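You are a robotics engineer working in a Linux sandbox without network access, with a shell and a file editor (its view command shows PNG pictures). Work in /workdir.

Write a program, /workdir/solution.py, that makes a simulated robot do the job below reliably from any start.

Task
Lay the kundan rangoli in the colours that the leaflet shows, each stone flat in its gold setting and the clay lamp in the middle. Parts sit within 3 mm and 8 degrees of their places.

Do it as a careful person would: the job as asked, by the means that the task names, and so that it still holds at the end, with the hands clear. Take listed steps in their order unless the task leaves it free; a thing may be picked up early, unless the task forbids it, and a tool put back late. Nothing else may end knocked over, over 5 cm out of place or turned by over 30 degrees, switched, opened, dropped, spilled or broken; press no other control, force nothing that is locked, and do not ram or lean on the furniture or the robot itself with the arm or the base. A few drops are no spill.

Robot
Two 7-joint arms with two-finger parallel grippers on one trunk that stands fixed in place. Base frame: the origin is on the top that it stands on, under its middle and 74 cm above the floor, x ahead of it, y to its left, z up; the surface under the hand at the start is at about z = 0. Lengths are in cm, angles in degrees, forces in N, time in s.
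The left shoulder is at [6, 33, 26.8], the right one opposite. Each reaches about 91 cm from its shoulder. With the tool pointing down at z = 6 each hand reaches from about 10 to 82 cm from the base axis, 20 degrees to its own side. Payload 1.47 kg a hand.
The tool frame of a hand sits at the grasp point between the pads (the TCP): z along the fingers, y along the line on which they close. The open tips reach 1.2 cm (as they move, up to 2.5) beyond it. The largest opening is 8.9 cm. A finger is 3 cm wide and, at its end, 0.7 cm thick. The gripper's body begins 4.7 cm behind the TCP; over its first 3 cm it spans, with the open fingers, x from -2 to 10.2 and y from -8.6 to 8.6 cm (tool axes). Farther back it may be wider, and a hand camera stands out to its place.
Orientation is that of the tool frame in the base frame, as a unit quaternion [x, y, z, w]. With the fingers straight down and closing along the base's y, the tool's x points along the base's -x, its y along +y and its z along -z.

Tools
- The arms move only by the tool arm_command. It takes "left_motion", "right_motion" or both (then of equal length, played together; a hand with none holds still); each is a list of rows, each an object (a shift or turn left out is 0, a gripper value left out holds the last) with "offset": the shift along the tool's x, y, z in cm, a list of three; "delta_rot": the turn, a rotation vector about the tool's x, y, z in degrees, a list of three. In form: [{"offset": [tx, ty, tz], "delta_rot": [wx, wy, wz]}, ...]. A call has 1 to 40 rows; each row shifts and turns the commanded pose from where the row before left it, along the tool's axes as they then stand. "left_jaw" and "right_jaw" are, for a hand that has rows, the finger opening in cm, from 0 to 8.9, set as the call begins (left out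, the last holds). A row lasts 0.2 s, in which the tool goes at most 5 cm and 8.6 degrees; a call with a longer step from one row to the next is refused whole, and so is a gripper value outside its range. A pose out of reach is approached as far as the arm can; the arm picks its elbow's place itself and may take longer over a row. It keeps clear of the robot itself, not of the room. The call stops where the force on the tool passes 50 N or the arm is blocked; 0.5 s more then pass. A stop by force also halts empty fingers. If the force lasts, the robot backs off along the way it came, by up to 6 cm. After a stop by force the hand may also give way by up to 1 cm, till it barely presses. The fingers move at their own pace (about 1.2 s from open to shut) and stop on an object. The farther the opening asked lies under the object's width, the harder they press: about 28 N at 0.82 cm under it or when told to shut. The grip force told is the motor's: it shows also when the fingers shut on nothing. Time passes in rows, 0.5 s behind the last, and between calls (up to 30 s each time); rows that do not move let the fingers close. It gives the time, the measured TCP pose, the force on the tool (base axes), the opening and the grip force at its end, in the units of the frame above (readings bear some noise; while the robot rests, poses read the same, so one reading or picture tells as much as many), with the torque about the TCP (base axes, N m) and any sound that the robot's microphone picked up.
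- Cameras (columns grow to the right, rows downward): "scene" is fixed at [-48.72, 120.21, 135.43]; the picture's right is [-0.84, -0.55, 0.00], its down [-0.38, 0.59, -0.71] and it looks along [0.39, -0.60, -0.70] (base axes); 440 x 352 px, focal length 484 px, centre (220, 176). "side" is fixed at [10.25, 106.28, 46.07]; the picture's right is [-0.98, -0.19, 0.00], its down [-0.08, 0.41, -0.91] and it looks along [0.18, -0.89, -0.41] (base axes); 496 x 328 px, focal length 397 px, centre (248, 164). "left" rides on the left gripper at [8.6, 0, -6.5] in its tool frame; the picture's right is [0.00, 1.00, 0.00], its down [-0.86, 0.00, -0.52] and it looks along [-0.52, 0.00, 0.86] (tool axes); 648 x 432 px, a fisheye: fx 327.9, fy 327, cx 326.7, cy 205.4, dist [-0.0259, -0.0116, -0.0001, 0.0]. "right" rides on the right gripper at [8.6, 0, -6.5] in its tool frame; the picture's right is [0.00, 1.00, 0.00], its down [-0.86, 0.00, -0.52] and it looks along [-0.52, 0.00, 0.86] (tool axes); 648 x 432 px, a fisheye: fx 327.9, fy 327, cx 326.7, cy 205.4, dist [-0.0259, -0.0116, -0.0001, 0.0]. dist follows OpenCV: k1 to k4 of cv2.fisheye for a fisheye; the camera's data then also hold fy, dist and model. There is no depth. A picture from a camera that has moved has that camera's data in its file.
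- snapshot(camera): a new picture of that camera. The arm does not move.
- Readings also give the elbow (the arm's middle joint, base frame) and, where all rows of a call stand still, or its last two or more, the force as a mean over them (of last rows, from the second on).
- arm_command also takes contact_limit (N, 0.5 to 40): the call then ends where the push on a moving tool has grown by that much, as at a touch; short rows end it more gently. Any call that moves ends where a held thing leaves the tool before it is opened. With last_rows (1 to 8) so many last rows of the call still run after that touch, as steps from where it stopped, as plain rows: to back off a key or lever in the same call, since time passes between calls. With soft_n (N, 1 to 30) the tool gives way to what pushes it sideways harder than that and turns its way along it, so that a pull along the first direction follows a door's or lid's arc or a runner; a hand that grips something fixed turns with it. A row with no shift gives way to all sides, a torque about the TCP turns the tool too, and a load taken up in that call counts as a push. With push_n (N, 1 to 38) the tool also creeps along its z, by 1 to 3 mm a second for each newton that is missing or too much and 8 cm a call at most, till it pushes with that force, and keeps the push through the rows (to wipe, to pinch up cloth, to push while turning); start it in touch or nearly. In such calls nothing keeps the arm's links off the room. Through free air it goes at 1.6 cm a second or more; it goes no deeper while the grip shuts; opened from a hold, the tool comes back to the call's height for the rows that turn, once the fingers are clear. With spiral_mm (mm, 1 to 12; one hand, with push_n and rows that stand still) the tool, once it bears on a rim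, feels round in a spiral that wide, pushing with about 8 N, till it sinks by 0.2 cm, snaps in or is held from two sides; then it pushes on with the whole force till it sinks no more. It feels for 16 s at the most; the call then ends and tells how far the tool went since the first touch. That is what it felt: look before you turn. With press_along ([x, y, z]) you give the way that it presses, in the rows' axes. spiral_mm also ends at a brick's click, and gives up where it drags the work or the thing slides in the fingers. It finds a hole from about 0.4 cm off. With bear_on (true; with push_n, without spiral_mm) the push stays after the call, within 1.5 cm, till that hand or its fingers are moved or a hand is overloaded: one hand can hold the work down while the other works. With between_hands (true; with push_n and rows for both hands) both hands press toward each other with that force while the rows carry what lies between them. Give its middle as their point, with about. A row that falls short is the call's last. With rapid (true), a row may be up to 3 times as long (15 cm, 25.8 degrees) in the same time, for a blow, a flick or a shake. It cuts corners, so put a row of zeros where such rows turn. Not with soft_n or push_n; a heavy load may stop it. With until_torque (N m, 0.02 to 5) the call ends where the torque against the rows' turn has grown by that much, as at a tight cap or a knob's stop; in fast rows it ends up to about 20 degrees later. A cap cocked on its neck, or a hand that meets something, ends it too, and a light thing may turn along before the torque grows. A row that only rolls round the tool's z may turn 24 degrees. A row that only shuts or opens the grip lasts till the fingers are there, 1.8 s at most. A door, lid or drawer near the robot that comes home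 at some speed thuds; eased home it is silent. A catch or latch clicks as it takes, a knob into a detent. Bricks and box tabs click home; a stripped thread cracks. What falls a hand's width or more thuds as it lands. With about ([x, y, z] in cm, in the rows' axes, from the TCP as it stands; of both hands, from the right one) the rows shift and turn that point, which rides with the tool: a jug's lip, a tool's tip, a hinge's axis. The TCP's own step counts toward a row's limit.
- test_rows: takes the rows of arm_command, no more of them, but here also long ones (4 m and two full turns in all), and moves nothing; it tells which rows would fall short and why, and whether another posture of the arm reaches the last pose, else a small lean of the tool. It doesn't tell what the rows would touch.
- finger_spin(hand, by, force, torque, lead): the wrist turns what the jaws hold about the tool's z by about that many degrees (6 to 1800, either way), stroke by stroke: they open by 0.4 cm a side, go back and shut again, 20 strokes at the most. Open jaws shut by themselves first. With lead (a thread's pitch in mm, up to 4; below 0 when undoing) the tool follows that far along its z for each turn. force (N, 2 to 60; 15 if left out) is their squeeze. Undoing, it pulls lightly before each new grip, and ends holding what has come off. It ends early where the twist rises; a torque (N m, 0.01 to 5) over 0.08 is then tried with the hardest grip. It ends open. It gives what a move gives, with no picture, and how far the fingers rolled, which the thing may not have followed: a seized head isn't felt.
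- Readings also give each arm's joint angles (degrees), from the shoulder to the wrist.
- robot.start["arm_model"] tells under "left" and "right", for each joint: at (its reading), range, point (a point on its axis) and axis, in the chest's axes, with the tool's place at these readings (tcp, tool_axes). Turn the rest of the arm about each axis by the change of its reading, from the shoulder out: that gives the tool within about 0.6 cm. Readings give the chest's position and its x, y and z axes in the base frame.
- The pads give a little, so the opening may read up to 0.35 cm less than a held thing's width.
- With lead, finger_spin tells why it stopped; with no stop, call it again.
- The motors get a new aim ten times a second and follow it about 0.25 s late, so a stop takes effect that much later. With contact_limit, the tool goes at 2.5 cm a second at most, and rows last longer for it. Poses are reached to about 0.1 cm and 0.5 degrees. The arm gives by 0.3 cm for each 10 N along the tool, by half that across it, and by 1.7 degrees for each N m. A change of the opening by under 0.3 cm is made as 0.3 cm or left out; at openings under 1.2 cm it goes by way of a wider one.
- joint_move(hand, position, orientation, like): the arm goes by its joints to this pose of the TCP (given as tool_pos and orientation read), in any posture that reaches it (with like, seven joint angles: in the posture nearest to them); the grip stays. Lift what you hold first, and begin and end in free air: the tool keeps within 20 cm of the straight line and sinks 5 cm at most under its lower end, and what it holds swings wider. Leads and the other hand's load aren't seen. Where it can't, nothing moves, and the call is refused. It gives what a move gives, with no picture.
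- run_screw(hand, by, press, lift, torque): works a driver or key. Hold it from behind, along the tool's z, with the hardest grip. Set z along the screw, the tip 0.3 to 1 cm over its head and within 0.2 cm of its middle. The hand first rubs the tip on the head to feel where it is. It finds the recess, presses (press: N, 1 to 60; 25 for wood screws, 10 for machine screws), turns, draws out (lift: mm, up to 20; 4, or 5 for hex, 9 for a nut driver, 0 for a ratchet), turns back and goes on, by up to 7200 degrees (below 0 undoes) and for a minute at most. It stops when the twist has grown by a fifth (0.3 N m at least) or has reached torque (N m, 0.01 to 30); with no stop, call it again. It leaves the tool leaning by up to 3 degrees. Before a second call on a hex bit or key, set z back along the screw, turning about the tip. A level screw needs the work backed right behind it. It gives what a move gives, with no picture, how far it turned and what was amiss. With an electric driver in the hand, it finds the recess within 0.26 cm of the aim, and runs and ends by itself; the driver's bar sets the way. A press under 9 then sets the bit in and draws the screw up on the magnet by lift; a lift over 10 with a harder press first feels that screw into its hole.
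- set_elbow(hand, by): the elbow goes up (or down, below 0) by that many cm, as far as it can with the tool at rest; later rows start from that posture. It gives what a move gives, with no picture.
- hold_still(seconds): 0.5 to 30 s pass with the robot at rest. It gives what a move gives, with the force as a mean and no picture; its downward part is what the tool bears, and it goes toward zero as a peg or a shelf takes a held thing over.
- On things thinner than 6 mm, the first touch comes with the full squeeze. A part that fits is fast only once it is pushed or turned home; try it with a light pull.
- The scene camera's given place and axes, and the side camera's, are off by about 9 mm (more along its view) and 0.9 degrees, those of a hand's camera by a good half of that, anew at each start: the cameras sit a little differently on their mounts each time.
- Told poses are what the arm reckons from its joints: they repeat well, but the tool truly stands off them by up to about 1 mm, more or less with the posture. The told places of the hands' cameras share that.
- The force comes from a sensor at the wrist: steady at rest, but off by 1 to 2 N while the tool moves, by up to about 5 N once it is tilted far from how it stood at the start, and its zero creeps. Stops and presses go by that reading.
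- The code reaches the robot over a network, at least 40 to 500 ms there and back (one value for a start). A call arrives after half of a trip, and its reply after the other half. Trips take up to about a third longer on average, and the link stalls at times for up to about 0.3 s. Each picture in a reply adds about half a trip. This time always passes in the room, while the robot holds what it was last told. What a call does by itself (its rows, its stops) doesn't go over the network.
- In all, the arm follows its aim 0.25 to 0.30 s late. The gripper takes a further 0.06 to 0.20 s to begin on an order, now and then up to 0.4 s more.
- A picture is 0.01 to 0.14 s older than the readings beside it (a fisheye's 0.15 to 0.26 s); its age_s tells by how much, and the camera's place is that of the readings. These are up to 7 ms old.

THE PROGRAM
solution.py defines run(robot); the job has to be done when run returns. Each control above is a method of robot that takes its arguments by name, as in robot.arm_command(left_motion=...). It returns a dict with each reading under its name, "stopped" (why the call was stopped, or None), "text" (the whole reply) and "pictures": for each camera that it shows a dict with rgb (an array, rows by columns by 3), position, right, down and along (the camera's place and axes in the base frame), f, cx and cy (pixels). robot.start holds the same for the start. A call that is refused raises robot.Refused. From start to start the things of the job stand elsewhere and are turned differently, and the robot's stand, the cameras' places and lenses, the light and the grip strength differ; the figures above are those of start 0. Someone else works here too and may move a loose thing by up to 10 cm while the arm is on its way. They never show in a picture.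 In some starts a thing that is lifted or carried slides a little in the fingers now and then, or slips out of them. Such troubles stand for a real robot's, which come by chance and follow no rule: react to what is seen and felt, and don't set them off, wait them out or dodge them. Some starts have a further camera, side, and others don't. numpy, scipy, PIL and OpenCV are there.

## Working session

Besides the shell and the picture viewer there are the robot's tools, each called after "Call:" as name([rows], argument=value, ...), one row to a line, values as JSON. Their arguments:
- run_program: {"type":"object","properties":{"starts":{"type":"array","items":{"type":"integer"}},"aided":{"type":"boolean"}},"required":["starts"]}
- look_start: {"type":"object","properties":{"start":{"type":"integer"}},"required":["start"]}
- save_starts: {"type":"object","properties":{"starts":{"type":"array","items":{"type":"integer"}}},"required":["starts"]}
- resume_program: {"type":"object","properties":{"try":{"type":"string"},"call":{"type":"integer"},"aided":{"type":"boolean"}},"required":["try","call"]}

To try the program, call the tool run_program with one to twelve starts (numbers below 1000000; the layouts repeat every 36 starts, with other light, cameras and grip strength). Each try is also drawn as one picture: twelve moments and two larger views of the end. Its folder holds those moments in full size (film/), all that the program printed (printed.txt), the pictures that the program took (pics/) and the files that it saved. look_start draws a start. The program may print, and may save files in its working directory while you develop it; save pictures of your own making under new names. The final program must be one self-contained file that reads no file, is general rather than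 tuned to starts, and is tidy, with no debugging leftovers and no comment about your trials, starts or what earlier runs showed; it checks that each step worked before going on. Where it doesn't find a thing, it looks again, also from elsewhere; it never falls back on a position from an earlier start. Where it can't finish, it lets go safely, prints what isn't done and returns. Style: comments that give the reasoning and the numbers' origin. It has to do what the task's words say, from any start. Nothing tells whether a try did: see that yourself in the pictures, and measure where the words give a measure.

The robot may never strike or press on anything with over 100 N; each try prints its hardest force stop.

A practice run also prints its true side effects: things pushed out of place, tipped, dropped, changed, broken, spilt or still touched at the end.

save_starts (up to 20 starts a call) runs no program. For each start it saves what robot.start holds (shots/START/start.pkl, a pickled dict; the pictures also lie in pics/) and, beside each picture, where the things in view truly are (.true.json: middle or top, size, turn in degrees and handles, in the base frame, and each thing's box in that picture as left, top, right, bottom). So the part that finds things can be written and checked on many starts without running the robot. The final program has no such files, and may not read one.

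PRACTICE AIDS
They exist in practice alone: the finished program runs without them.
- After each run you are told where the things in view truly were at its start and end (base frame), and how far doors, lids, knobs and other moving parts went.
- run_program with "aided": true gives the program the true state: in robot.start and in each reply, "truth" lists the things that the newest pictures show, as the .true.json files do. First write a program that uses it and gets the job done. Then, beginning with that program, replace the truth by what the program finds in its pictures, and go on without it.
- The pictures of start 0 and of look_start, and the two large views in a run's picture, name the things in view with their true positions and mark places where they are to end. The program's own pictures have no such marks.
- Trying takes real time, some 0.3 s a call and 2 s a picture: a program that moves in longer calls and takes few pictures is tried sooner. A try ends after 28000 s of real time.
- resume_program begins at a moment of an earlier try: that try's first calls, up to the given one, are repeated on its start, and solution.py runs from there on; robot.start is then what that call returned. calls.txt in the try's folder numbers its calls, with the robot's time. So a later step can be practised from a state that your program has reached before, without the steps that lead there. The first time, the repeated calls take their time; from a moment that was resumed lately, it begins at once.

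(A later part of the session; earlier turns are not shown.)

```bash
cd /workdir && cat src/p3_view.py src/p4_parts.py
```

```text
# ---------------------------------------------------------------------------------------------
# Pictures. Only the hand cameras are used: they come close, and they can be calibrated.
# ---------------------------------------------------------------------------------------------
class Lens:
    """How a hand camera differs from what is told of it."""

    def __init__(self):
        self.fix = np.zeros(10)  # mount shift (cm) and turn (degrees); focal share, cx, cy, k1
        self.grey = np.ones(3)   # the mat's colour, which is taken as neutral


class View:
    def __init__(self, picture, lens):
        self.picture, self.lens = picture, lens
        axes = np.array([picture["right"], picture["down"], picture["along"]]).T
        self.told = frame(Rotation.from_matrix(axes).as_matrix(), picture["position"])
        self.size = np.array(picture["rgb"].shape[1::-1])
        self.correct(lens.fix)

    def correct(self, fix, nudge=np.eye(4)):
        self.pose = self.told @ twist(fix) @ nudge
        self.eye = self.pose[:3, 3]
        self.focal = np.array([self.picture["f"], self.picture["fy"]]) * (1 + fix[6])
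        self.centre = np.array([self.picture["cx"], self.picture["cy"]]) + fix[7:9]
        self.bend = [*self.picture["dist"][:0:-1], self.picture["dist"][0] + fix[9], 1]

    @cached_property
    def colours(self):
        return (self.picture["rgb"] / self.lens.grey).astype(np.float32)

    def project(self, P):
        q = (P - self.eye) @ self.pose[:3, :3]
        r = np.hypot(q[..., 0], q[..., 1]) + 1e-12
        angle = np.minimum(np.arctan2(r, q[..., 2]), 1.4)
        return q[..., :2] * (angle * np.polyval(self.bend, angle ** 2) / r)[..., None] * self.focal + self.centre

    def rays(self, pixels):
        xy = (pixels - self.centre) / self.focal
        r = angle = np.linalg.norm(xy, axis=-1, keepdims=True) + 1e-12
        for _ in range(8):
            angle = r / np.polyval(self.bend, angle ** 2)
        return np.concatenate([np.sin(angle) * xy / r, np.cos(angle)], -1) @ self.pose[:3, :3].T

    def on_level(self, pixels, z):
        """Where the rays meet the height z; those that miss it end far away."""
        rays = self.rays(pixels)
        return self.eye + rays * ((z - self.eye[2]) / np.minimum(rays[..., 2:], -1e-3))

    def holds(self, pixels, margin=4):
        """The fisheye's circle of 320 px cuts off the picture's corners."""
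        return ((pixels > margin).all(-1) & (pixels < self.size - 1 - margin).all(-1)
                & (np.linalg.norm(pixels - self.centre, axis=-1) < 320 - margin))

    def sample(self, pixels):
        """Colours at a grid (rows, columns, 2) of pixel positions."""
        return cv2.remap(self.colours, pixels.astype(np.float32), None, cv2.INTER_LINEAR)


# Hue range (degrees) of each part once the mat is made grey, and about half of its saturation.
# The wooden top has a hue of 33 and a saturation under 0.23.
TINTS = {"pink": (-62, -19, 0.22), "red": (-19, 7, 0.33), "orange": (7, 33, 0.42),
         "yellow": (42, 64, 0.42), "green": (105, 185, 0.24), "blue": (205, 255, 0.30),
         "clay": (2, 33, 0.36), "wax": (38, 66, 0.20)}


def hue_and_saturation(colours):
    # The 6 grey levels added keep the grain of dark places from passing for colour.
    hsv = cv2.cvtColor(colours + np.float32(6), cv2.COLOR_RGB2HSV)
    return (hsv[..., 0] + 90) % 360 - 90, hsv[..., 1]


def likeness(colours, tint):
    """From 0 to 1, how well each pixel has the tint; 0.5 is the border."""
    hue, saturation = hue_and_saturation(colours)
    low, high, least = TINTS[tint]
    within = 0.5 + np.minimum(hue - low, high - hue) / 8
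    return np.clip(np.minimum(within, 0.5 + 1.4 * (saturation / least - 1)), 0, 1)


def solve(residuals, x, rounds=5, soft=None):
    """Gauss-Newton. residuals(x) gives (measurements, priors), both in standard deviations; with
    soft, measurements count less and less beyond that many."""
    x = np.array(x, float)
    for _ in range(rounds):
        measured, priors = residuals(x)
        r = np.concatenate([measured, priors])
        J = np.stack([(np.concatenate(residuals(x + d)) - r) / 1e-4 for d in 1e-4 * np.eye(len(x))], 1)
        weight = np.ones(len(r))
        if soft:
            weight[:len(measured)] = 1 / (1 + (measured / soft) ** 2)
        x -= np.linalg.solve(J.T * weight @ J + 1e-6 * np.eye(len(x)), J.T * weight @ r)
    return x


# ---------------------------------------------------------------------------------------------
# The parts, and their poses from their outlines. A part's frame has its origin in the middle of
# its underside, x along its length and z up.
# ---------------------------------------------------------------------------------------------
class Shape:
    def __init__(self, name, outline, tiers, period, flats, face):
        """tiers: (height, scale of the outline); period: the turn that maps it onto itself;
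        flats: directions of the normals of its pairs of parallel walls; face: the patch that such
        a pair has in common, as its middle's x, half its length, and its lower and upper z."""
        self.name, self.period, self.flats, self.face = name, period, flats, face
        self.corners = np.array([(s * x, s * y, z) for z, s in tiers for x, y in outline])
        self.middle = np.array([0, 0, tiers[-1][0] / 2])
        self.radius = np.linalg.norm(outline, axis=1).max() * max(s for _, s in tiers)
        self.width = np.ptp(self.corners @ turn("z", flats[0])[:, 0])
        hull = ConvexHull(self.corners)
        self.planes = np.unique(hull.equations.round(3), axis=0)
        # Points all over it, to tell how near it comes to an edge such as the mat's.
        shares = np.array([(i, j, 3 - i - j) for i in range(4) for j in range(4 - i)]) / 3
        skin = (shares @ self.corners[hull.simplices]).reshape(-1, 3)
        self.skin = skin[np.unique((skin / 0.3).round(), axis=0, return_index=True)[1]]


def regular(n, radius):
    return radius * turn("z", np.arange(n) * 360 / n)[:, :2, 0]


# Sizes as measured with the calibrated hand cameras: upright walls under a crown of two steps.
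STONE = ((0, 0.88), (0.14, 1), (1.5, 1), (1.8, 0.78), (2.0, 0.48))
DROP_SIDE = [(1.53, 1.06), (0.06, 1.65), (-1.35, 1.65), (-2.45, 0.95)]
DROP = Shape("drop", [(2.75, 0), *DROP_SIDE, (-2.75, 0), *[(x, -y) for x, y in DROP_SIDE[::-1]]],
             STONE, 360, [90], (-0.64, 0.7, 0.14, 1.5))
DIAMOND = Shape("diamond", [(2.3, 0), (0, 1.5), (-2.3, 0), (0, -1.5)],
                STONE, 180, [56.9, 123.1], (0, 0.8, 0.14, 1.5))
OCTAGON = Shape("octagon", regular(8, 1.35), STONE, 45, 22.5 + 45 * np.arange(4), (0, 0.5, 0.14, 1.5))
LAMP = Shape("lamp", regular(36, 1.0), ((0, 2.08), (1.6, 2.57), (2.3, 2.6)),
             10, 20.0 * np.arange(9), (0, 0.5, 1.2, 2.3))
SHAPE_OF = {"clay": LAMP, "red": DROP, "green": DROP, "orange": DIAMOND, "blue": DIAMOND,
            "pink": OCTAGON, "yellow": OCTAGON}


def centre_of(shape, pose):
    return pose[..., :3, :3] @ shape.middle + pose[..., :3, 3]


def moved(shape, pose, x):
    """The pose after a shift and a turn about the part's middle, both along the base's axes."""
    about = frame(p=centre_of(shape, pose))
    return about @ twist(x) @ inverse(about) @ pose


def facing(direction):
    """Two unit vectors square to a direction, as rows."""
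    a = unit(np.cross(direction, np.eye(3)[np.argmin(np.abs(direction))]))
    return np.array([a, np.cross(unit(direction), a)])


def blob_planes(view, tint, near):
    """Normals of 32 planes through the camera that touch the coloured patch nearest to a point."""
    half, n = SHAPE_OF[tint].radius + 3, 161
    axes, steps = facing(near - view.eye), np.linspace(-half, half, n)
    P = near + steps[None, :, None] * axes[0] + steps[:, None, None] * axes[1]
    pixels = view.project(P)
    colours = cv2.GaussianBlur(view.sample(pixels), (0, 0), 1)
    mask = likeness(colours, tint) > 0.5
    if tint == "clay":
        mask |= likeness(colours, "wax") > 0.5
    mask = cv2.morphologyEx(mask.astype(np.uint8), cv2.MORPH_OPEN, np.ones((3, 3)))
    count, labels = cv2.connectedComponents(mask)
    nearness = np.exp(-((P - near) ** 2).sum(-1) / 6) * (2 * half / n) ** 2
    areas = np.bincount(labels.ravel(), nearness.ravel())[1:]
    if count < 2 or areas.max() < 0.5:
        return None
    patch = labels == 1 + areas.argmax()
    if not view.holds(pixels[patch]).all():
        return None
    outward = regular(32, 1.0) @ axes
    touching = P[patch][(P[patch] @ outward.T).argmax(0)]
    return unit(np.cross(np.cross(touching - view.eye, outward), touching - view.eye))


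@cache
def attitudes(shape):
    """All the ways that a part can lie, about 12 degrees apart."""
    found = []
    for tilt in range(0, 181, 12):
        for toward in np.linspace(0, 360, 1 + int(30 * np.sin(np.radians(tilt))), endpoint=False):
            lean = turn("z", toward) @ turn("y", tilt) @ turn("z", -toward)
            found.append(lean @ turn("z", np.arange(0, shape.period, 11.25)))
    return np.concatenate(found)


def rough_poses(views, tint, near, count=4):
    """Unlike poses that fit the patches in two or more views, the best first. With the attitude
    given, each touching plane is linear in the part's place, so all attitudes can be tried."""
    shape = SHAPE_OF[tint]
    seen = [(view.eye, blob_planes(view, tint, near)) for view in views]
    seen = [(eye, planes) for eye, planes in seen if planes is not None]
    if len(seen) < 2:
        return []
    normals = np.vstack([planes for _, planes in seen])
    offsets = np.concatenate([planes @ eye for eye, planes in seen])
    R = attitudes(shape)
    wanted = offsets - ((normals @ R).astype(np.float32) @ shape.corners.T.astype(np.float32)).max(-1)
    places = wanted @ np.linalg.pinv(normals).T
    misfit = np.abs(places @ normals.T - wanted).mean(1)
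    poses = []
    for i in np.argsort(misfit)[:400]:
        pose = frame(R[i], places[i])
        if len(poses) < count and all(turn_between(shape, pose, other) > 30 for other in poses):
            poses.append(pose)
    return poses


def turn_between(shape, a, b):
    """The least turn from one pose to another, given the part's symmetry."""
    return angle_of(a[:3, :3].T @ b[:3, :3] @ turn("z", np.arange(0, 360, shape.period))).min()


def outline_of(view, shape, pose):
    """Points on the part's outline (in its frame), their pixels and the outward normals there."""
    rays = carry(pose, shape.corners) - view.eye
    sight = unit(rays.mean(0))
    flat = rays @ facing(sight).T / (rays @ sight)[:, None]
    ring = cv2.convexHull(flat.astype(np.float32), returnPoints=False).ravel()
    points, along = [], []
    for i, j in zip(ring, np.roll(ring, -1)):
        a, b = shape.corners[i], shape.corners[j]
        if shape is LAMP and abs(a[2] - b[2]) > 1:
            continue  # the lamp's waist lies inside its hull
        n = int(np.linalg.norm(flat[i] - flat[j]) * view.focal[0] / 3 + 0.5)  # one per 3 px
        points += [a + (b - a) * (k + 0.5) / n for k in range(n)]
        along += [unit(b - a)] * n
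    points, along = np.reshape(points, (-1, 3)), np.reshape(along, (-1, 3))
    pixels = view.project(carry(pose, points))
    normals = unit(view.project(carry(pose, points + 0.01 * along)) - pixels)[:, ::-1] * [1, -1]
    normals *= np.sign(((pixels - view.project(centre_of(shape, pose))) * normals).sum(1))[:, None]
    inside = view.holds(pixels, 8)
    return points[inside], pixels[inside], normals[inside]


def edge_offsets(view, tint, pixels, normals, reach):
    """How far out (px) along each normal the tint ends, and from 0 to 1 how clearly."""
    t = np.arange(-reach - 4, reach + 4.1, 0.5)
    sideways = normals[:, None, ::-1] * [1, -1]
    line = pixels[:, None] + t[:, None] * normals[:, None]
    colours = sum(view.sample(line + k * sideways) for k in (-1, 0, 1)) / 3
    total = np.cumsum(likeness(colours, tint), 1)
    middle = np.arange(8, len(t) - 8)
    step = (total[:, middle - 1] - total[:, middle - 7] - total[:, middle + 6] + total[:, middle]) / 6
    best = (step * (1 - 0.3 * (t[middle] / reach) ** 2)).argmax(1)
    rows = np.arange(len(pixels))
    # Colours mix linearly across a blurred edge. Measured square to the ground's own colour, the
    # mix is blind to shadows, and its integral is the edge's place to a fraction of a pixel.
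    window = colours[rows[:, None], middle[best][:, None] + np.arange(-8, 9)]
    inner, ground = window[:, 2:5].mean(1), unit(window[:, 13:].mean(1) + 8)
    contrast = inner - (inner * ground).sum(1, keepdims=True) * ground
    share = (window[:, 4:13] * contrast[:, None]).sum(-1) / ((contrast ** 2).sum(1, keepdims=True) + 1e-6)
    offsets = t[middle[best]] - 2.25 + 0.5 * np.clip(share, 0, 1).sum(1)
    clear = np.clip(2.5 * step[rows, best] - 0.6, 0, 1) * np.clip(np.linalg.norm(contrast, axis=1) / 12, 0, 1)
    return offsets, clear


def fit_outline(views, tint, pose, prior=None, reaches=(7, 4, 2.5)):
    """Refines a pose on the part's edges in the views; prior(pose) may add residuals. Returns the
    pose and the share of the outline that has an edge within a pixel."""
    shape = SHAPE_OF[tint]
    # The arm stands up to 1 mm off its told pose, so each of several views may shift by itself.
    slack = [0.05 * view.focal[0] / np.linalg.norm(pose[:3, 3] - view.eye) * (len(views) > 1) for view in views]
    shifts = np.zeros((len(views), 2))
    for reach in reaches:
        edges, clear = [], []
        for k, view in enumerate(views):
            points, pixels, normals = outline_of(view, shape, pose)
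            if len(points):
                pixels = pixels + slack[k] * shifts[k]
                offsets, clearness = edge_offsets(view, tint, pixels, normals, reach)
                edges.append((k, points, normals, (pixels * normals).sum(1) + offsets))
                clear.append(clearness)
        if not edges:
            return pose, 0.0
        clear = np.concatenate(clear)

        def misses(T, by):
            return np.concatenate([((views[k].project(carry(T, points)) + slack[k] * by[k]) * normals).sum(1) - found
                                   for k, points, normals, found in edges])

        def residuals(x):
            T = moved(shape, pose, x)
            steady = x[:6] / [2, 2, 2, 20, 20, 20]  # holds what the views leave open
            return misses(T, x[6:].reshape(-1, 2)) * clear, np.concatenate([steady, x[6:], prior(T) if prior else []])
        x = solve(residuals, np.concatenate([np.zeros(6), shifts.ravel()]), 3, soft=reach / 4)
        pose, shifts = moved(shape, pose, x), x[6:].reshape(-1, 2)
    return pose, float(np.mean((clear > 0.2) * np.exp(-misses(pose, shifts) ** 2)))


def resting(room, shape, flat):
    """The prior of a part that touches the ground, and with flat lies level on it."""
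    def prior(T):
        gap = room.to_ground(carry(T, shape.corners if flat else shape.skin), rims=0).min()
        return [gap / 0.08, *(T[:2, 2] / 0.005 if flat else [])]
    return prior


def lying_pose(views, tint, near, room):
    """Pose of a part that lies near a point, whether it lies level, and the fit's score."""
    shape = SHAPE_OF[tint]
    rough = rough_poses(views, tint, near)
    if not rough:
        return None, False, 0.0
    # From above, the crown hardly shows in the outline, but a stone on its crown stands 4 mm
    # higher than an upright one. So each guess is scored by its gap to the ground, too.
    tries = [(pose, False) for pose in rough]
    for pose in rough:
        if tilt_of(pose) < 40:
            yaw = np.degrees(np.arctan2(pose[1, 0] - pose[0, 1], pose[0, 0] + pose[1, 1]))
            level = frame(turn("z", yaw), centre_of(shape, pose) - shape.middle)
            tries.append((level, True))
    found = []
    for pose, flat in tries:
        prior = resting(room, shape, flat)
        pose, score = fit_outline(views, tint, pose, prior)
        score *= np.exp(-(prior(pose)[0] / 3) ** 2)
        # It can lean only on something, and a lean too small to tell is taken for none.
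        levels = {room.level_at(p) for p in centre_of(shape, pose) + np.pad(regular(12, shape.radius), ((0, 0), (0, 1)))}
        doubtful = not flat and tilt_of(pose) < (8 if levels != {MAT_TOP} and levels != {0} else 25)
        found.append((score + 0.04 * flat - 0.25 * doubtful, pose, flat, score))
    return max(found, key=lambda entry: entry[0])[1:]


def sightings(view, room):
    """(tint, place, range) of the parts that a view shows on the table."""
    pixels = np.stack(np.meshgrid(*[np.arange(n, dtype=float) for n in view.size]), -1)
    ranges = cv2.resize(np.linalg.norm(view.on_level(pixels[::4, ::4], 2.0) - view.eye, axis=-1), view.size)
    usable = view.holds(pixels, 2) & (ranges < min(70, 2.2 * (view.eye[2] - 2)))
    colours = cv2.GaussianBlur(view.colours, (0, 0), 0.8)
    found = []
    for tint, shape in SHAPE_OF.items():
        mask = likeness(colours, tint) > 0.5
        if tint == "clay":
            mask |= likeness(colours, "wax") > 0.5
        # Highlights are holes in a patch; rims, dots and the plate's red edge are too thin for a part.
        mask = (mask & usable).astype(np.uint8)
        outlines = cv2.findContours(mask, cv2.RETR_CCOMP, cv2.CHAIN_APPROX_SIMPLE)[0]
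        for outline in outlines:
            x, y = outline[0, 0]
            if cv2.contourArea(outline) * (ranges[y, x] / view.focal[0]) ** 2 < 1.5:
                cv2.drawContours(mask, [outline], -1, 1, -1)
        depth = cv2.distanceTransform(np.pad(mask, 1), cv2.DIST_L2, 5)[1:-1, 1:-1] * ranges / view.focal[0]
        core = depth > (1.85 if shape is LAMP else 0.7)
        count, _, _, middles = cv2.connectedComponentsWithStats(core.astype(np.uint8))
        for pixel in middles[1:count]:
            place = view.on_level(pixel, room.level_at(view.on_level(pixel, 1.5)) + shape.middle[2])
            sight = np.linspace(view.eye, place, 60)
            distance = np.linalg.norm(place - view.eye)
            whole = view.holds(pixel, shape.radius * view.focal[0] / distance)
            of_lamp = any(t == "clay" and np.linalg.norm(p - place) < 3.3 for t, p, _ in found)
            if whole and room.to_leaflet(sight).min() > 0.6 and room.to_walls(place) > 0 and not of_lamp:
                found.append((tint, place, distance))
    return found
```

```bash
cd /workdir && cat src/p5_plate.py src/p6_arms.py
```

```text
# ---------------------------------------------------------------------------------------------
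# The plate. Its two rings of red dots are the measuring marks: they calibrate the cameras, and
# they show where a setting is in the very picture that shows the part over it.
# ---------------------------------------------------------------------------------------------
DOTS = np.pad(np.vstack([regular(72, 13.96), regular(24, 3.118)]), ((0, 0), (0, 1)))
# The leaflet's steps: shape, radius of its middle on the plate, and the directions of its settings.
STEPS = ((LAMP, 0.0, [0]), (DROP, 6.95, range(30, 360, 60)),
         (DIAMOND, 10.72, range(0, 360, 60)), (OCTAGON, 12.32, range(30, 360, 60)))


def red_dots(view, plate, half):
    """Centres of small red spots within half (cm) of the plate's middle, in its frame."""
    scale = 12 if half < 20 else 8  # px per cm of the view from above
    steps = np.arange(-half, half, 1 / scale)
    grid = np.stack(np.meshgrid(steps, steps, [0.0]), -1)[:, :, 0]
    pixels = view.project(carry(plate, grid))
    r, g, b = np.moveaxis(np.log(cv2.GaussianBlur(view.sample(pixels), (0, 0), 0.8) + 6), -1, 0)
    disc = cv2.getStructuringElement(cv2.MORPH_ELLIPSE, (scale + 1, scale + 1))
    red = cv2.morphologyEx(r - g, cv2.MORPH_TOPHAT, disc)
    peak = cv2.dilate(red, np.ones((scale // 2 + 1,) * 2))
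    weight = np.maximum(red - 0.5 * peak, 0) * (peak > 0.14)
    count, labels, boxes, _ = cv2.connectedComponentsWithStats((weight > 0).astype(np.uint8))

    def mean(values):
        return np.bincount(labels.ravel(), (weight * values).ravel()) / (np.bincount(labels.ravel(), weight.ravel()) + 1e-9)
    small = (boxes[:, 2:4].max(1) < 0.8 * scale) & (boxes[:, 4] > 3)
    keep = small & (mean(g - b) < 0.6 * mean(r - g) + 0.1) & (mean(view.holds(pixels, 8)) > 0.999) & (mean(r) > 3.7)
    return np.stack([mean(grid[..., 0]), mean(grid[..., 1]), np.zeros(count)], 1)[keep]


def most_voted(points, cell):
    """The place (x, y) where the most points lie, and how densely."""
    edges = [np.arange(low - 2 * cell, high + 3 * cell, cell) for low, high in zip(points.min(0), points.max(0))]
    votes = cv2.GaussianBlur(np.histogram2d(points[:, 0], points[:, 1], edges[:2])[0], (0, 0), 1.2)
    i, j = np.unravel_index(votes.argmax(), votes.shape)
    return np.array([edges[0][i], edges[1][j]]) + cell / 2, votes.max()


def find_plate(view):
    """The plate's rough pose from a view that shows most of it, else None."""
    ahead = frame(p=view.on_level(view.centre, PLATE_TOP))
    spots = carry(ahead, red_dots(view, ahead, 36))[:, :2]
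    if len(spots) < 30:
        return None
    # An uncalibrated camera may be 2 cm off along its view, which scales the ring of dots.
    (middle, _), radius = max(((most_voted((spots[:, None] + regular(240, r)).reshape(-1, 2), 0.2), r)
                               for r in np.arange(12.8, 15.3, 0.15)), key=lambda entry: entry[0][1])
    spokes = (spots - middle) @ [1, 1j]
    spokes = spokes[np.abs(np.abs(spokes) - radius) < 0.4]
    if len(spokes) < 30:
        return None
    # The painted petals point at the diamonds' settings. The dots, 5 degrees apart, refine that.
    ring = np.array([np.pad(regular(120, r), ((0, 0), (0, 1))) for r in (5.0, 5.5, 6.0)])
    saturation = hue_and_saturation(view.sample(view.project(ring + [*middle, PLATE_TOP])))[1].mean(0)
    petals = np.angle(saturation @ np.exp(6j * np.radians(3 * np.arange(120))), deg=True) / 6
    fine = np.angle((np.exp(72j * np.angle(spokes))).sum(), deg=True) / 72
    return frame(turn("z", petals + wrap(fine - petals, 5)), view.eye + ([*middle, PLATE_TOP] - view.eye) * 13.96 / radius)


def matched_dots(view, plate, search):
    """The plate's dots that a view shows and their pixels; the plate may be off by search (cm)."""
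    spots = red_dots(view, plate, PLATE_RADIUS + search)
    shifts = (spots[:, None] - DOTS).reshape(-1, 3)
    shifts = shifts[np.linalg.norm(shifts, axis=1) < search]
    if len(shifts) == 0:
        return DOTS[:0], np.zeros((0, 2))
    distances = np.linalg.norm(spots[:, None, :2] - most_voted(shifts, 0.08)[0] - DOTS[:, :2], axis=-1)
    near = distances.min(0) < 0.35
    return DOTS[near], view.project(carry(plate, spots[distances.argmin(0)[near]]))


DOT_NOISE = 0.25  # px


def plate_in_view(view, plate, search=0.6):
    """The plate's pose as this one view has it, or None if too few dots fit."""
    dots, pixels = matched_dots(view, plate, search)
    if len(dots) < 10:
        return None

    def pose(x):
        return view.pose @ twist(x) @ inverse(view.pose) @ plate

    def residuals(x):
        return (view.project(carry(pose(x), dots)) - pixels).ravel() / DOT_NOISE, x / ([search / 3] * 3 + [0.15] * 3)
    x = solve(residuals, solve(residuals, np.zeros(6), 2), 4, soft=2)
    return pose(x) if (np.abs(residuals(x)[0]).reshape(-1, 2).max(1) < 4).sum() >= 10 else None


def calibrate(views, plate):
    """Fits the views' lens and the plate's pose to the dots; returns that pose, or None.

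    plate is its pose in the first view. The views have to differ much in their turn: that tells
    the mount's errors from the plate's."""
    lens = views[0].lens
    lens_spread = np.array([0.7] * 3 + [0.6] * 3 + [0.01, 3, 3, 0.01])
    arm_spread = np.tile([0.05] * 3 + [0.08] * 3, len(views))
    x = np.zeros(14 + 6 * len(views))

    def arrange(x):
        for view, nudge in zip(views, x[14:].reshape(-1, 6)):
            view.correct(x[4:14], twist(nudge))
        return shifted(plate @ frame(turn("z", x[3])), x[:3])

    def residuals(x):
        pose = arrange(x)
        misses = [view.project(carry(pose, dots)) - pixels for view, (dots, pixels) in zip(views, matches)]
        return np.vstack(misses).ravel() / DOT_NOISE, np.concatenate(
            [[(pose[2, 3] - PLATE_TOP) / 0.02], x[4:14] / lens_spread, x[14:] / arm_spread])
    for used, search, soft in ((views[:1], 0.6, None), (views, 2.5, 12), (views, 2.5, 4), (views, 0.6, 2)):
        x[14:] = 0
        pose = arrange(x)
        matches = [matched_dots(view, pose, search) for view in used]
        x = solve(residuals, x, 4, soft)
    misses = np.abs(residuals(x)[0])
    if len(misses) < 300 or np.median(misses) > 2:
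        return None
    lens.fix, x[14:] = x[4:14], 0
    return arrange(x)


def mat_colour(view, plate):
    """The colour of the mat beside the plate, scaled to a mean of 1."""
    P = plate[:3, 3] * [1, 1, 0] + [[(x, y, MAT_TOP) for x in range(-12, 13)] for y in (-24, -21, -18, 18, 21, 24)]
    pixels = view.project(P)
    colours = (view.sample(pixels) * view.lens.grey)[view.holds(pixels)]
    colours = colours[colours.mean(1) > np.median(colours.mean(1)) / 2]
    return np.median(colours / colours.mean(1, keepdims=True), 0)


def wood_edge(views, axis, expected, span, z, wood_side):
    """Where the wooden top is cut off along an axis, within 8 cm of where that is expected.
    wood_side is 1 if the wood lies beyond the edge, else -1. Returns None if no edge shows."""
    offsets = np.arange(-9, 9, 0.1)
    across, along = np.meshgrid(expected + offsets, np.linspace(*span, 30))
    P = np.stack([across, along, np.full_like(across, z)] if axis == 0 else [along, across, np.full_like(across, z)], -1)
    evidence = np.zeros(len(offsets))
    for view in views:
        pixels = view.project(P)
        colours = view.sample(pixels) + 6
        warmth = np.clip(np.log(colours[..., 0] / colours[..., 2]), -0.05, 0.2)
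        step = cv2.filter2D(warmth, -1, wood_side * np.sign(np.arange(-8, 9.0))[None] / 8)
        good = view.holds(pixels) & (colours.mean(-1) > 40) & (np.linalg.norm(P - view.eye, axis=-1) < 70)
        evidence += (step * cv2.erode(good.astype(np.uint8), np.ones((1, 17)))).sum(0)
    return expected + offsets[evidence.argmax()] if evidence.max() > 0.6 else None


def measure_room(views, room):
    """Moves the mat's edges and the walls to where the views show them."""
    x0, x1, y0, y1 = room.mat
    for k, (expected, span) in enumerate(zip(room.mat, [(y0, y1)] * 2 + [(x0, x1)] * 2)):
        # Only from over the mat is its edge seen without its side.
        over = [view for view in views if (view.eye[k // 2] - expected) * (-1) ** k > 0]
        edge = wood_edge(over, k // 2, expected, span, MAT_TOP, -(-1) ** k)
        room.mat[k] = expected if edge is None else edge
    right = wood_edge(views, 1, room.right_wall, (x0, room.front_wall), 0, 1)
    front = wood_edge(views, 0, room.front_wall, (room.right_wall, y0 - 8), 0, -1)  # clear of the leaflet
    room.right_wall = room.right_wall if right is None else right
    room.front_wall = room.front_wall if front is None else front


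# The leaflet's picture FROM ABOVE: its middle (to the right, up the sheet) and its radius.
PLAN_AT, PLAN_RADIUS = (12.5, 7.07), 5.15


def on_leaflet(foot, xy):
    """Where points of the plate (x away from the robot, y to its left) are in that picture."""
    right, up = PLAN_AT[0] - xy[..., 1], PLAN_AT[1] + xy[..., 0]
    return np.stack([foot[..., 0] + up * np.cos(LEAFLET_SLOPE), foot[..., 1] - right,
                     up * np.sin(LEAFLET_SLOPE) + 0 * foot[..., 0]], -1)


def read_leaflet(view, foot):
    """The leaflet's true foot, and {(shape, direction): tint} for the stones; None if unclear."""
    def brightness(feet, radius):
        return np.log(view.sample(view.project(on_leaflet(feet[:, None], regular(40, radius)))).mean(-1) + 6)
    # The picture is a dark disc on white paper.
    for reach, cell in ((6.0, 0.25), (0.3, 0.05)):
        feet = foot + np.mgrid[-reach:reach:cell, -reach:reach:cell].reshape(2, -1).T
        contrast = brightness(feet, PLAN_RADIUS + 0.15) - brightness(feet, PLAN_RADIUS - 0.15)
        foot = feet[np.clip(contrast, -0.4, 0.4).mean(1).argmax()]
    tints = {}
    for shape, radius, directions in STEPS[1:]:
        for direction in directions:
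            spot = (radius * turn("z", direction)[:2, 0] + regular(8, 0.5)) * PLAN_RADIUS / PLATE_RADIUS
            colours = view.sample(view.project(on_leaflet(foot, spot[None])))
            hue, saturation = hue_and_saturation(np.median(colours, 1, keepdims=True))
            offs = {tint: abs(wrap(hue.item() - np.mean(TINTS[tint][:2])))
                    for tint in SHAPE_OF if SHAPE_OF[tint] is shape}
            tint = min(offs, key=offs.get)
            if offs[tint] > 35 or saturation.item() < 0.15:
                return None
            tints[shape, direction] = tint
    return foot, tints


# ---------------------------------------------------------------------------------------------
# Moving and looking. One arm works while the other is parked. Between places an arm goes by its
# joints, high over the parts; near them it goes in straight lines and stops at a touch.
# ---------------------------------------------------------------------------------------------
class Setback(Exception):
    """A step did not work; what it was about is looked at afresh."""


CAMERA_AT = np.array([8.6, 0, -6.5])
CAMERA_TILT = 31.2
PARKED = np.array([0.0, -20, 0, 85, 0, 50])  # joints 1 to 6: upright, the hand 50 cm over the table
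STILL = {"offset": [0.0, 0.0, 0.0]}


def rows_between(start, goal, stride):
    """Rows of arm_command for a straight line, with strides of at most that many cm."""
    spin = Rotation.from_matrix(start[:3, :3].T @ goal[:3, :3]).as_rotvec(degrees=True)
    way = start[:3, :3].T @ (goal[:3, 3] - start[:3, 3])
    n = int(min(32, max(np.linalg.norm(way) / stride, np.linalg.norm(spin) / 8) + 1))
    return [{"offset": Rotation.from_rotvec(-k * spin / n, degrees=True).apply(way / n).tolist(),
             "delta_rot": (spin / n).tolist()} for k in range(n)]


class Arms:
    def __init__(self, robot):
        self.robot, self.now = robot, robot.start
        # Until the plate is found, a room straight ahead keeps the hands off the table's far half.
        self.room = Room(frame(p=[30, 0, PLATE_TOP]))
        self.lens = {hand: Lens() for hand in HANDS}
        self.mounts = {hand: [] for hand in HANDS}
        self.load = {hand: None for hand in HANDS}  # balls round what a hand holds
        self.parked = set()
        self.rng = np.random.default_rng(0)

    def tool(self, hand):
        return frame(Rotation.from_quat(self.now[hand + "_orientation"]).as_matrix(), self.now[hand + "_tool_pos"])

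    def joints(self, hand):
        return np.array(self.now[hand + "_joint angles"])

    def opening(self, hand):
        return self.now[hand + "_grip_width"]

    def space(self, hand, opening=None, load=None):
        """For plans, the other arm is taken as parked: it will be before this one moves."""
        other = other_than(hand)
        other_q = self.joints(other) if other in self.parked else np.append(PARKED, 0)
        return Space(self.room, hand, other_q, opening or self.opening(hand), self.load[hand] if load is None else load)

    def command(self, hand, rows, jaw=None, **options):
        """Returns whether the call was stopped."""
        if jaw is not None:
            options[hand + "_jaw"] = float(np.clip(jaw, 0, WIDEST))
        try:
            self.now = self.robot.arm_command(**{hand + "_motion": rows}, **options)
        except self.robot.Refused as refusal:
            raise Setback(f"a move was refused: {refusal}") from None
        self.parked.discard(hand)
        return self.now["stopped"] is not None

    def line(self, hand, goal, start=None, stride=2.5, jaw=None, **options):
        start = self.tool(hand) if start is None else start
        return self.command(hand, rows_between(start, goal, stride), jaw, **options)

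    def rise(self, hand, jaw=None):
        """Straight up till the hand is over everything; with jaw, the fingers go there first."""
        tool = self.tool(hand)
        lack = 0.8 - self.space(hand, jaw).headroom(tool)
        rows = [STILL] * 6 * (jaw is not None)
        if lack > 0.5:
            # The first centimetre is slow: the fingers or the part may still be between rims.
            clear = shifted(tool, min(1.0, lack) * UP)
            rows += rows_between(tool, clear, 0.4) + rows_between(clear, shifted(tool, lack * UP), 2.0)
        if rows:
            self.command(hand, rows, jaw)

    def travel(self, hand, goal):
        """To a posture by the joints, with the other arm out of the way."""
        self.park(other_than(hand))
        self.by_joints(hand, goal)

    def by_joints(self, hand, goal):
        self.rise(hand)
        space = Space(self.room, hand, self.joints(other_than(hand)), self.opening(hand), self.load[hand])
        path = space.route(self.joints(hand), goal, self.rng)
        if path is None:
            raise Setback("no free way for the arm")
        self.parked.discard(hand)
        for q in path:
            pose = tool_pose(hand, q)
            try:
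                self.now = self.robot.joint_move(
                    hand=hand, position=pose[:3, 3].tolist(), like=q.tolist(),
                    orientation=Rotation.from_matrix(pose[:3, :3]).as_quat().tolist())
            except self.robot.Refused as refusal:
                raise Setback(f"a move was refused: {refusal}") from None
            if np.linalg.norm(self.tool(hand)[:3, 3] - pose[:3, 3]) > 1.0:
                raise Setback(f"the arm did not arrive: {self.now['stopped']}")

    def park(self, hand):
        if hand not in self.parked:
            self.by_joints(hand, np.append(PARKED, np.clip(self.joints(hand)[6], -160, 160)))
            self.parked.add(hand)

    def posture_for(self, hand, chains, costs, space, start=None):
        """The best of some chains (n, k, 4, 4) of tool poses: the first is reached by the joints,
        the others follow in straight lines. Returns (cost, index, first posture), or None."""
        start = self.joints(hand) if start is None else start
        usable = np.flatnonzero((space.headroom(chains[:, 0]) > 0.3) & (space.of_hand(chains).min(-1) > 0))
        q, index = postures(hand, chains[usable, 0], 8)
        index = usable[index]
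        total = costs[index] + awkwardness(q) + 0.12 * effort(start, q)
        order, best = np.argsort(total)[:4000], None
        for batch in (order[i:i + 80] for i in range(0, len(order), 80)):
            if best and best[0] < total[batch[0]]:
                break
            end = q[batch]
            free = np.minimum(space.of_arm(end), joint_slack(end) - 5)
            for k in range(1, chains.shape[1]):
                if free.max() > 0:
                    end, miss = follow(hand, end, chains[index[batch], k])
                    free = np.minimum.reduce([free, space.of_arm(end), joint_slack(end) - 5, 5 - 25 * miss])
            score = np.where(free > 0, total[batch] + 5 * np.maximum(2.5 - free, 0), np.inf)
            if score.min() < (best[0] if best else np.inf):
                best = score.min(), index[batch[score.argmin()]], q[batch[score.argmin()]]
        return best

    def look(self, hand):
        """A view from where the hand is. Its tool is the tool's pose, worked out from the camera's:
        that is told without noise."""
        time.sleep(0.15)  # the picture is up to 0.26 s old, and the arm has only just come to rest
        view = View(self.robot.snapshot(camera=hand)["pictures"][hand], self.lens[hand])
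        mounts = self.mounts[hand]
        if len(mounts) < 8:
            mounts.append(inverse(self.tool(hand)) @ view.told)
        mount = np.mean(mounts, 0)
        view.tool = view.told @ inverse(frame(Rotation.from_matrix(mount[:3, :3]).as_matrix(), mount[:3, 3]))
        return view

    def vantage(self, hand, target, eyes, aside=38):
        """The best posture that has the camera at one of the eyes and the target well in view:
        at most aside degrees off the picture's middle, and clear of the fingers in its lower part."""
        eyes = eyes[self.room.in_sight(eyes, target)]
        turns = pointing_down(np.zeros(3), *np.meshgrid(np.arange(0, 360, 20), [-30, -15, 0, 12, 25])).reshape(-1, 4, 4)
        tools = frame(turns[:, :3, :3], eyes[:, None] - turns[:, :3, :3] @ CAMERA_AT).reshape(-1, 4, 4)
        x, y, z = (carry(inverse(tools), target[None])[:, 0] - CAMERA_AT).T
        down = np.degrees(np.arctan2(-x, z)) - CAMERA_TILT
        side = np.degrees(np.arctan2(np.abs(y), np.hypot(x, z)))
        good = (side < aside) & (down > -min(aside, 21)) & (down < 4)
        costs = (side + 180 - tilt_of(tools)) / 8
        return self.posture_for(hand, tools[good, None], costs[good], self.space(hand))

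    def look_at(self, hand, target, eyes, aside=38):
        """A view of the target from one of the eyes, or None if the arm reaches none of them."""
        best = self.vantage(hand, target, eyes, aside)
        if best is None:
            return None
        self.travel(hand, best[2])
        return self.look(hand)


def eyes_round(target, out, up, directions=range(0, 360, 30)):
    """Places for the camera, out from and up over the target."""
    return target + turn("z", list(directions)) @ [out, 0, up]
```

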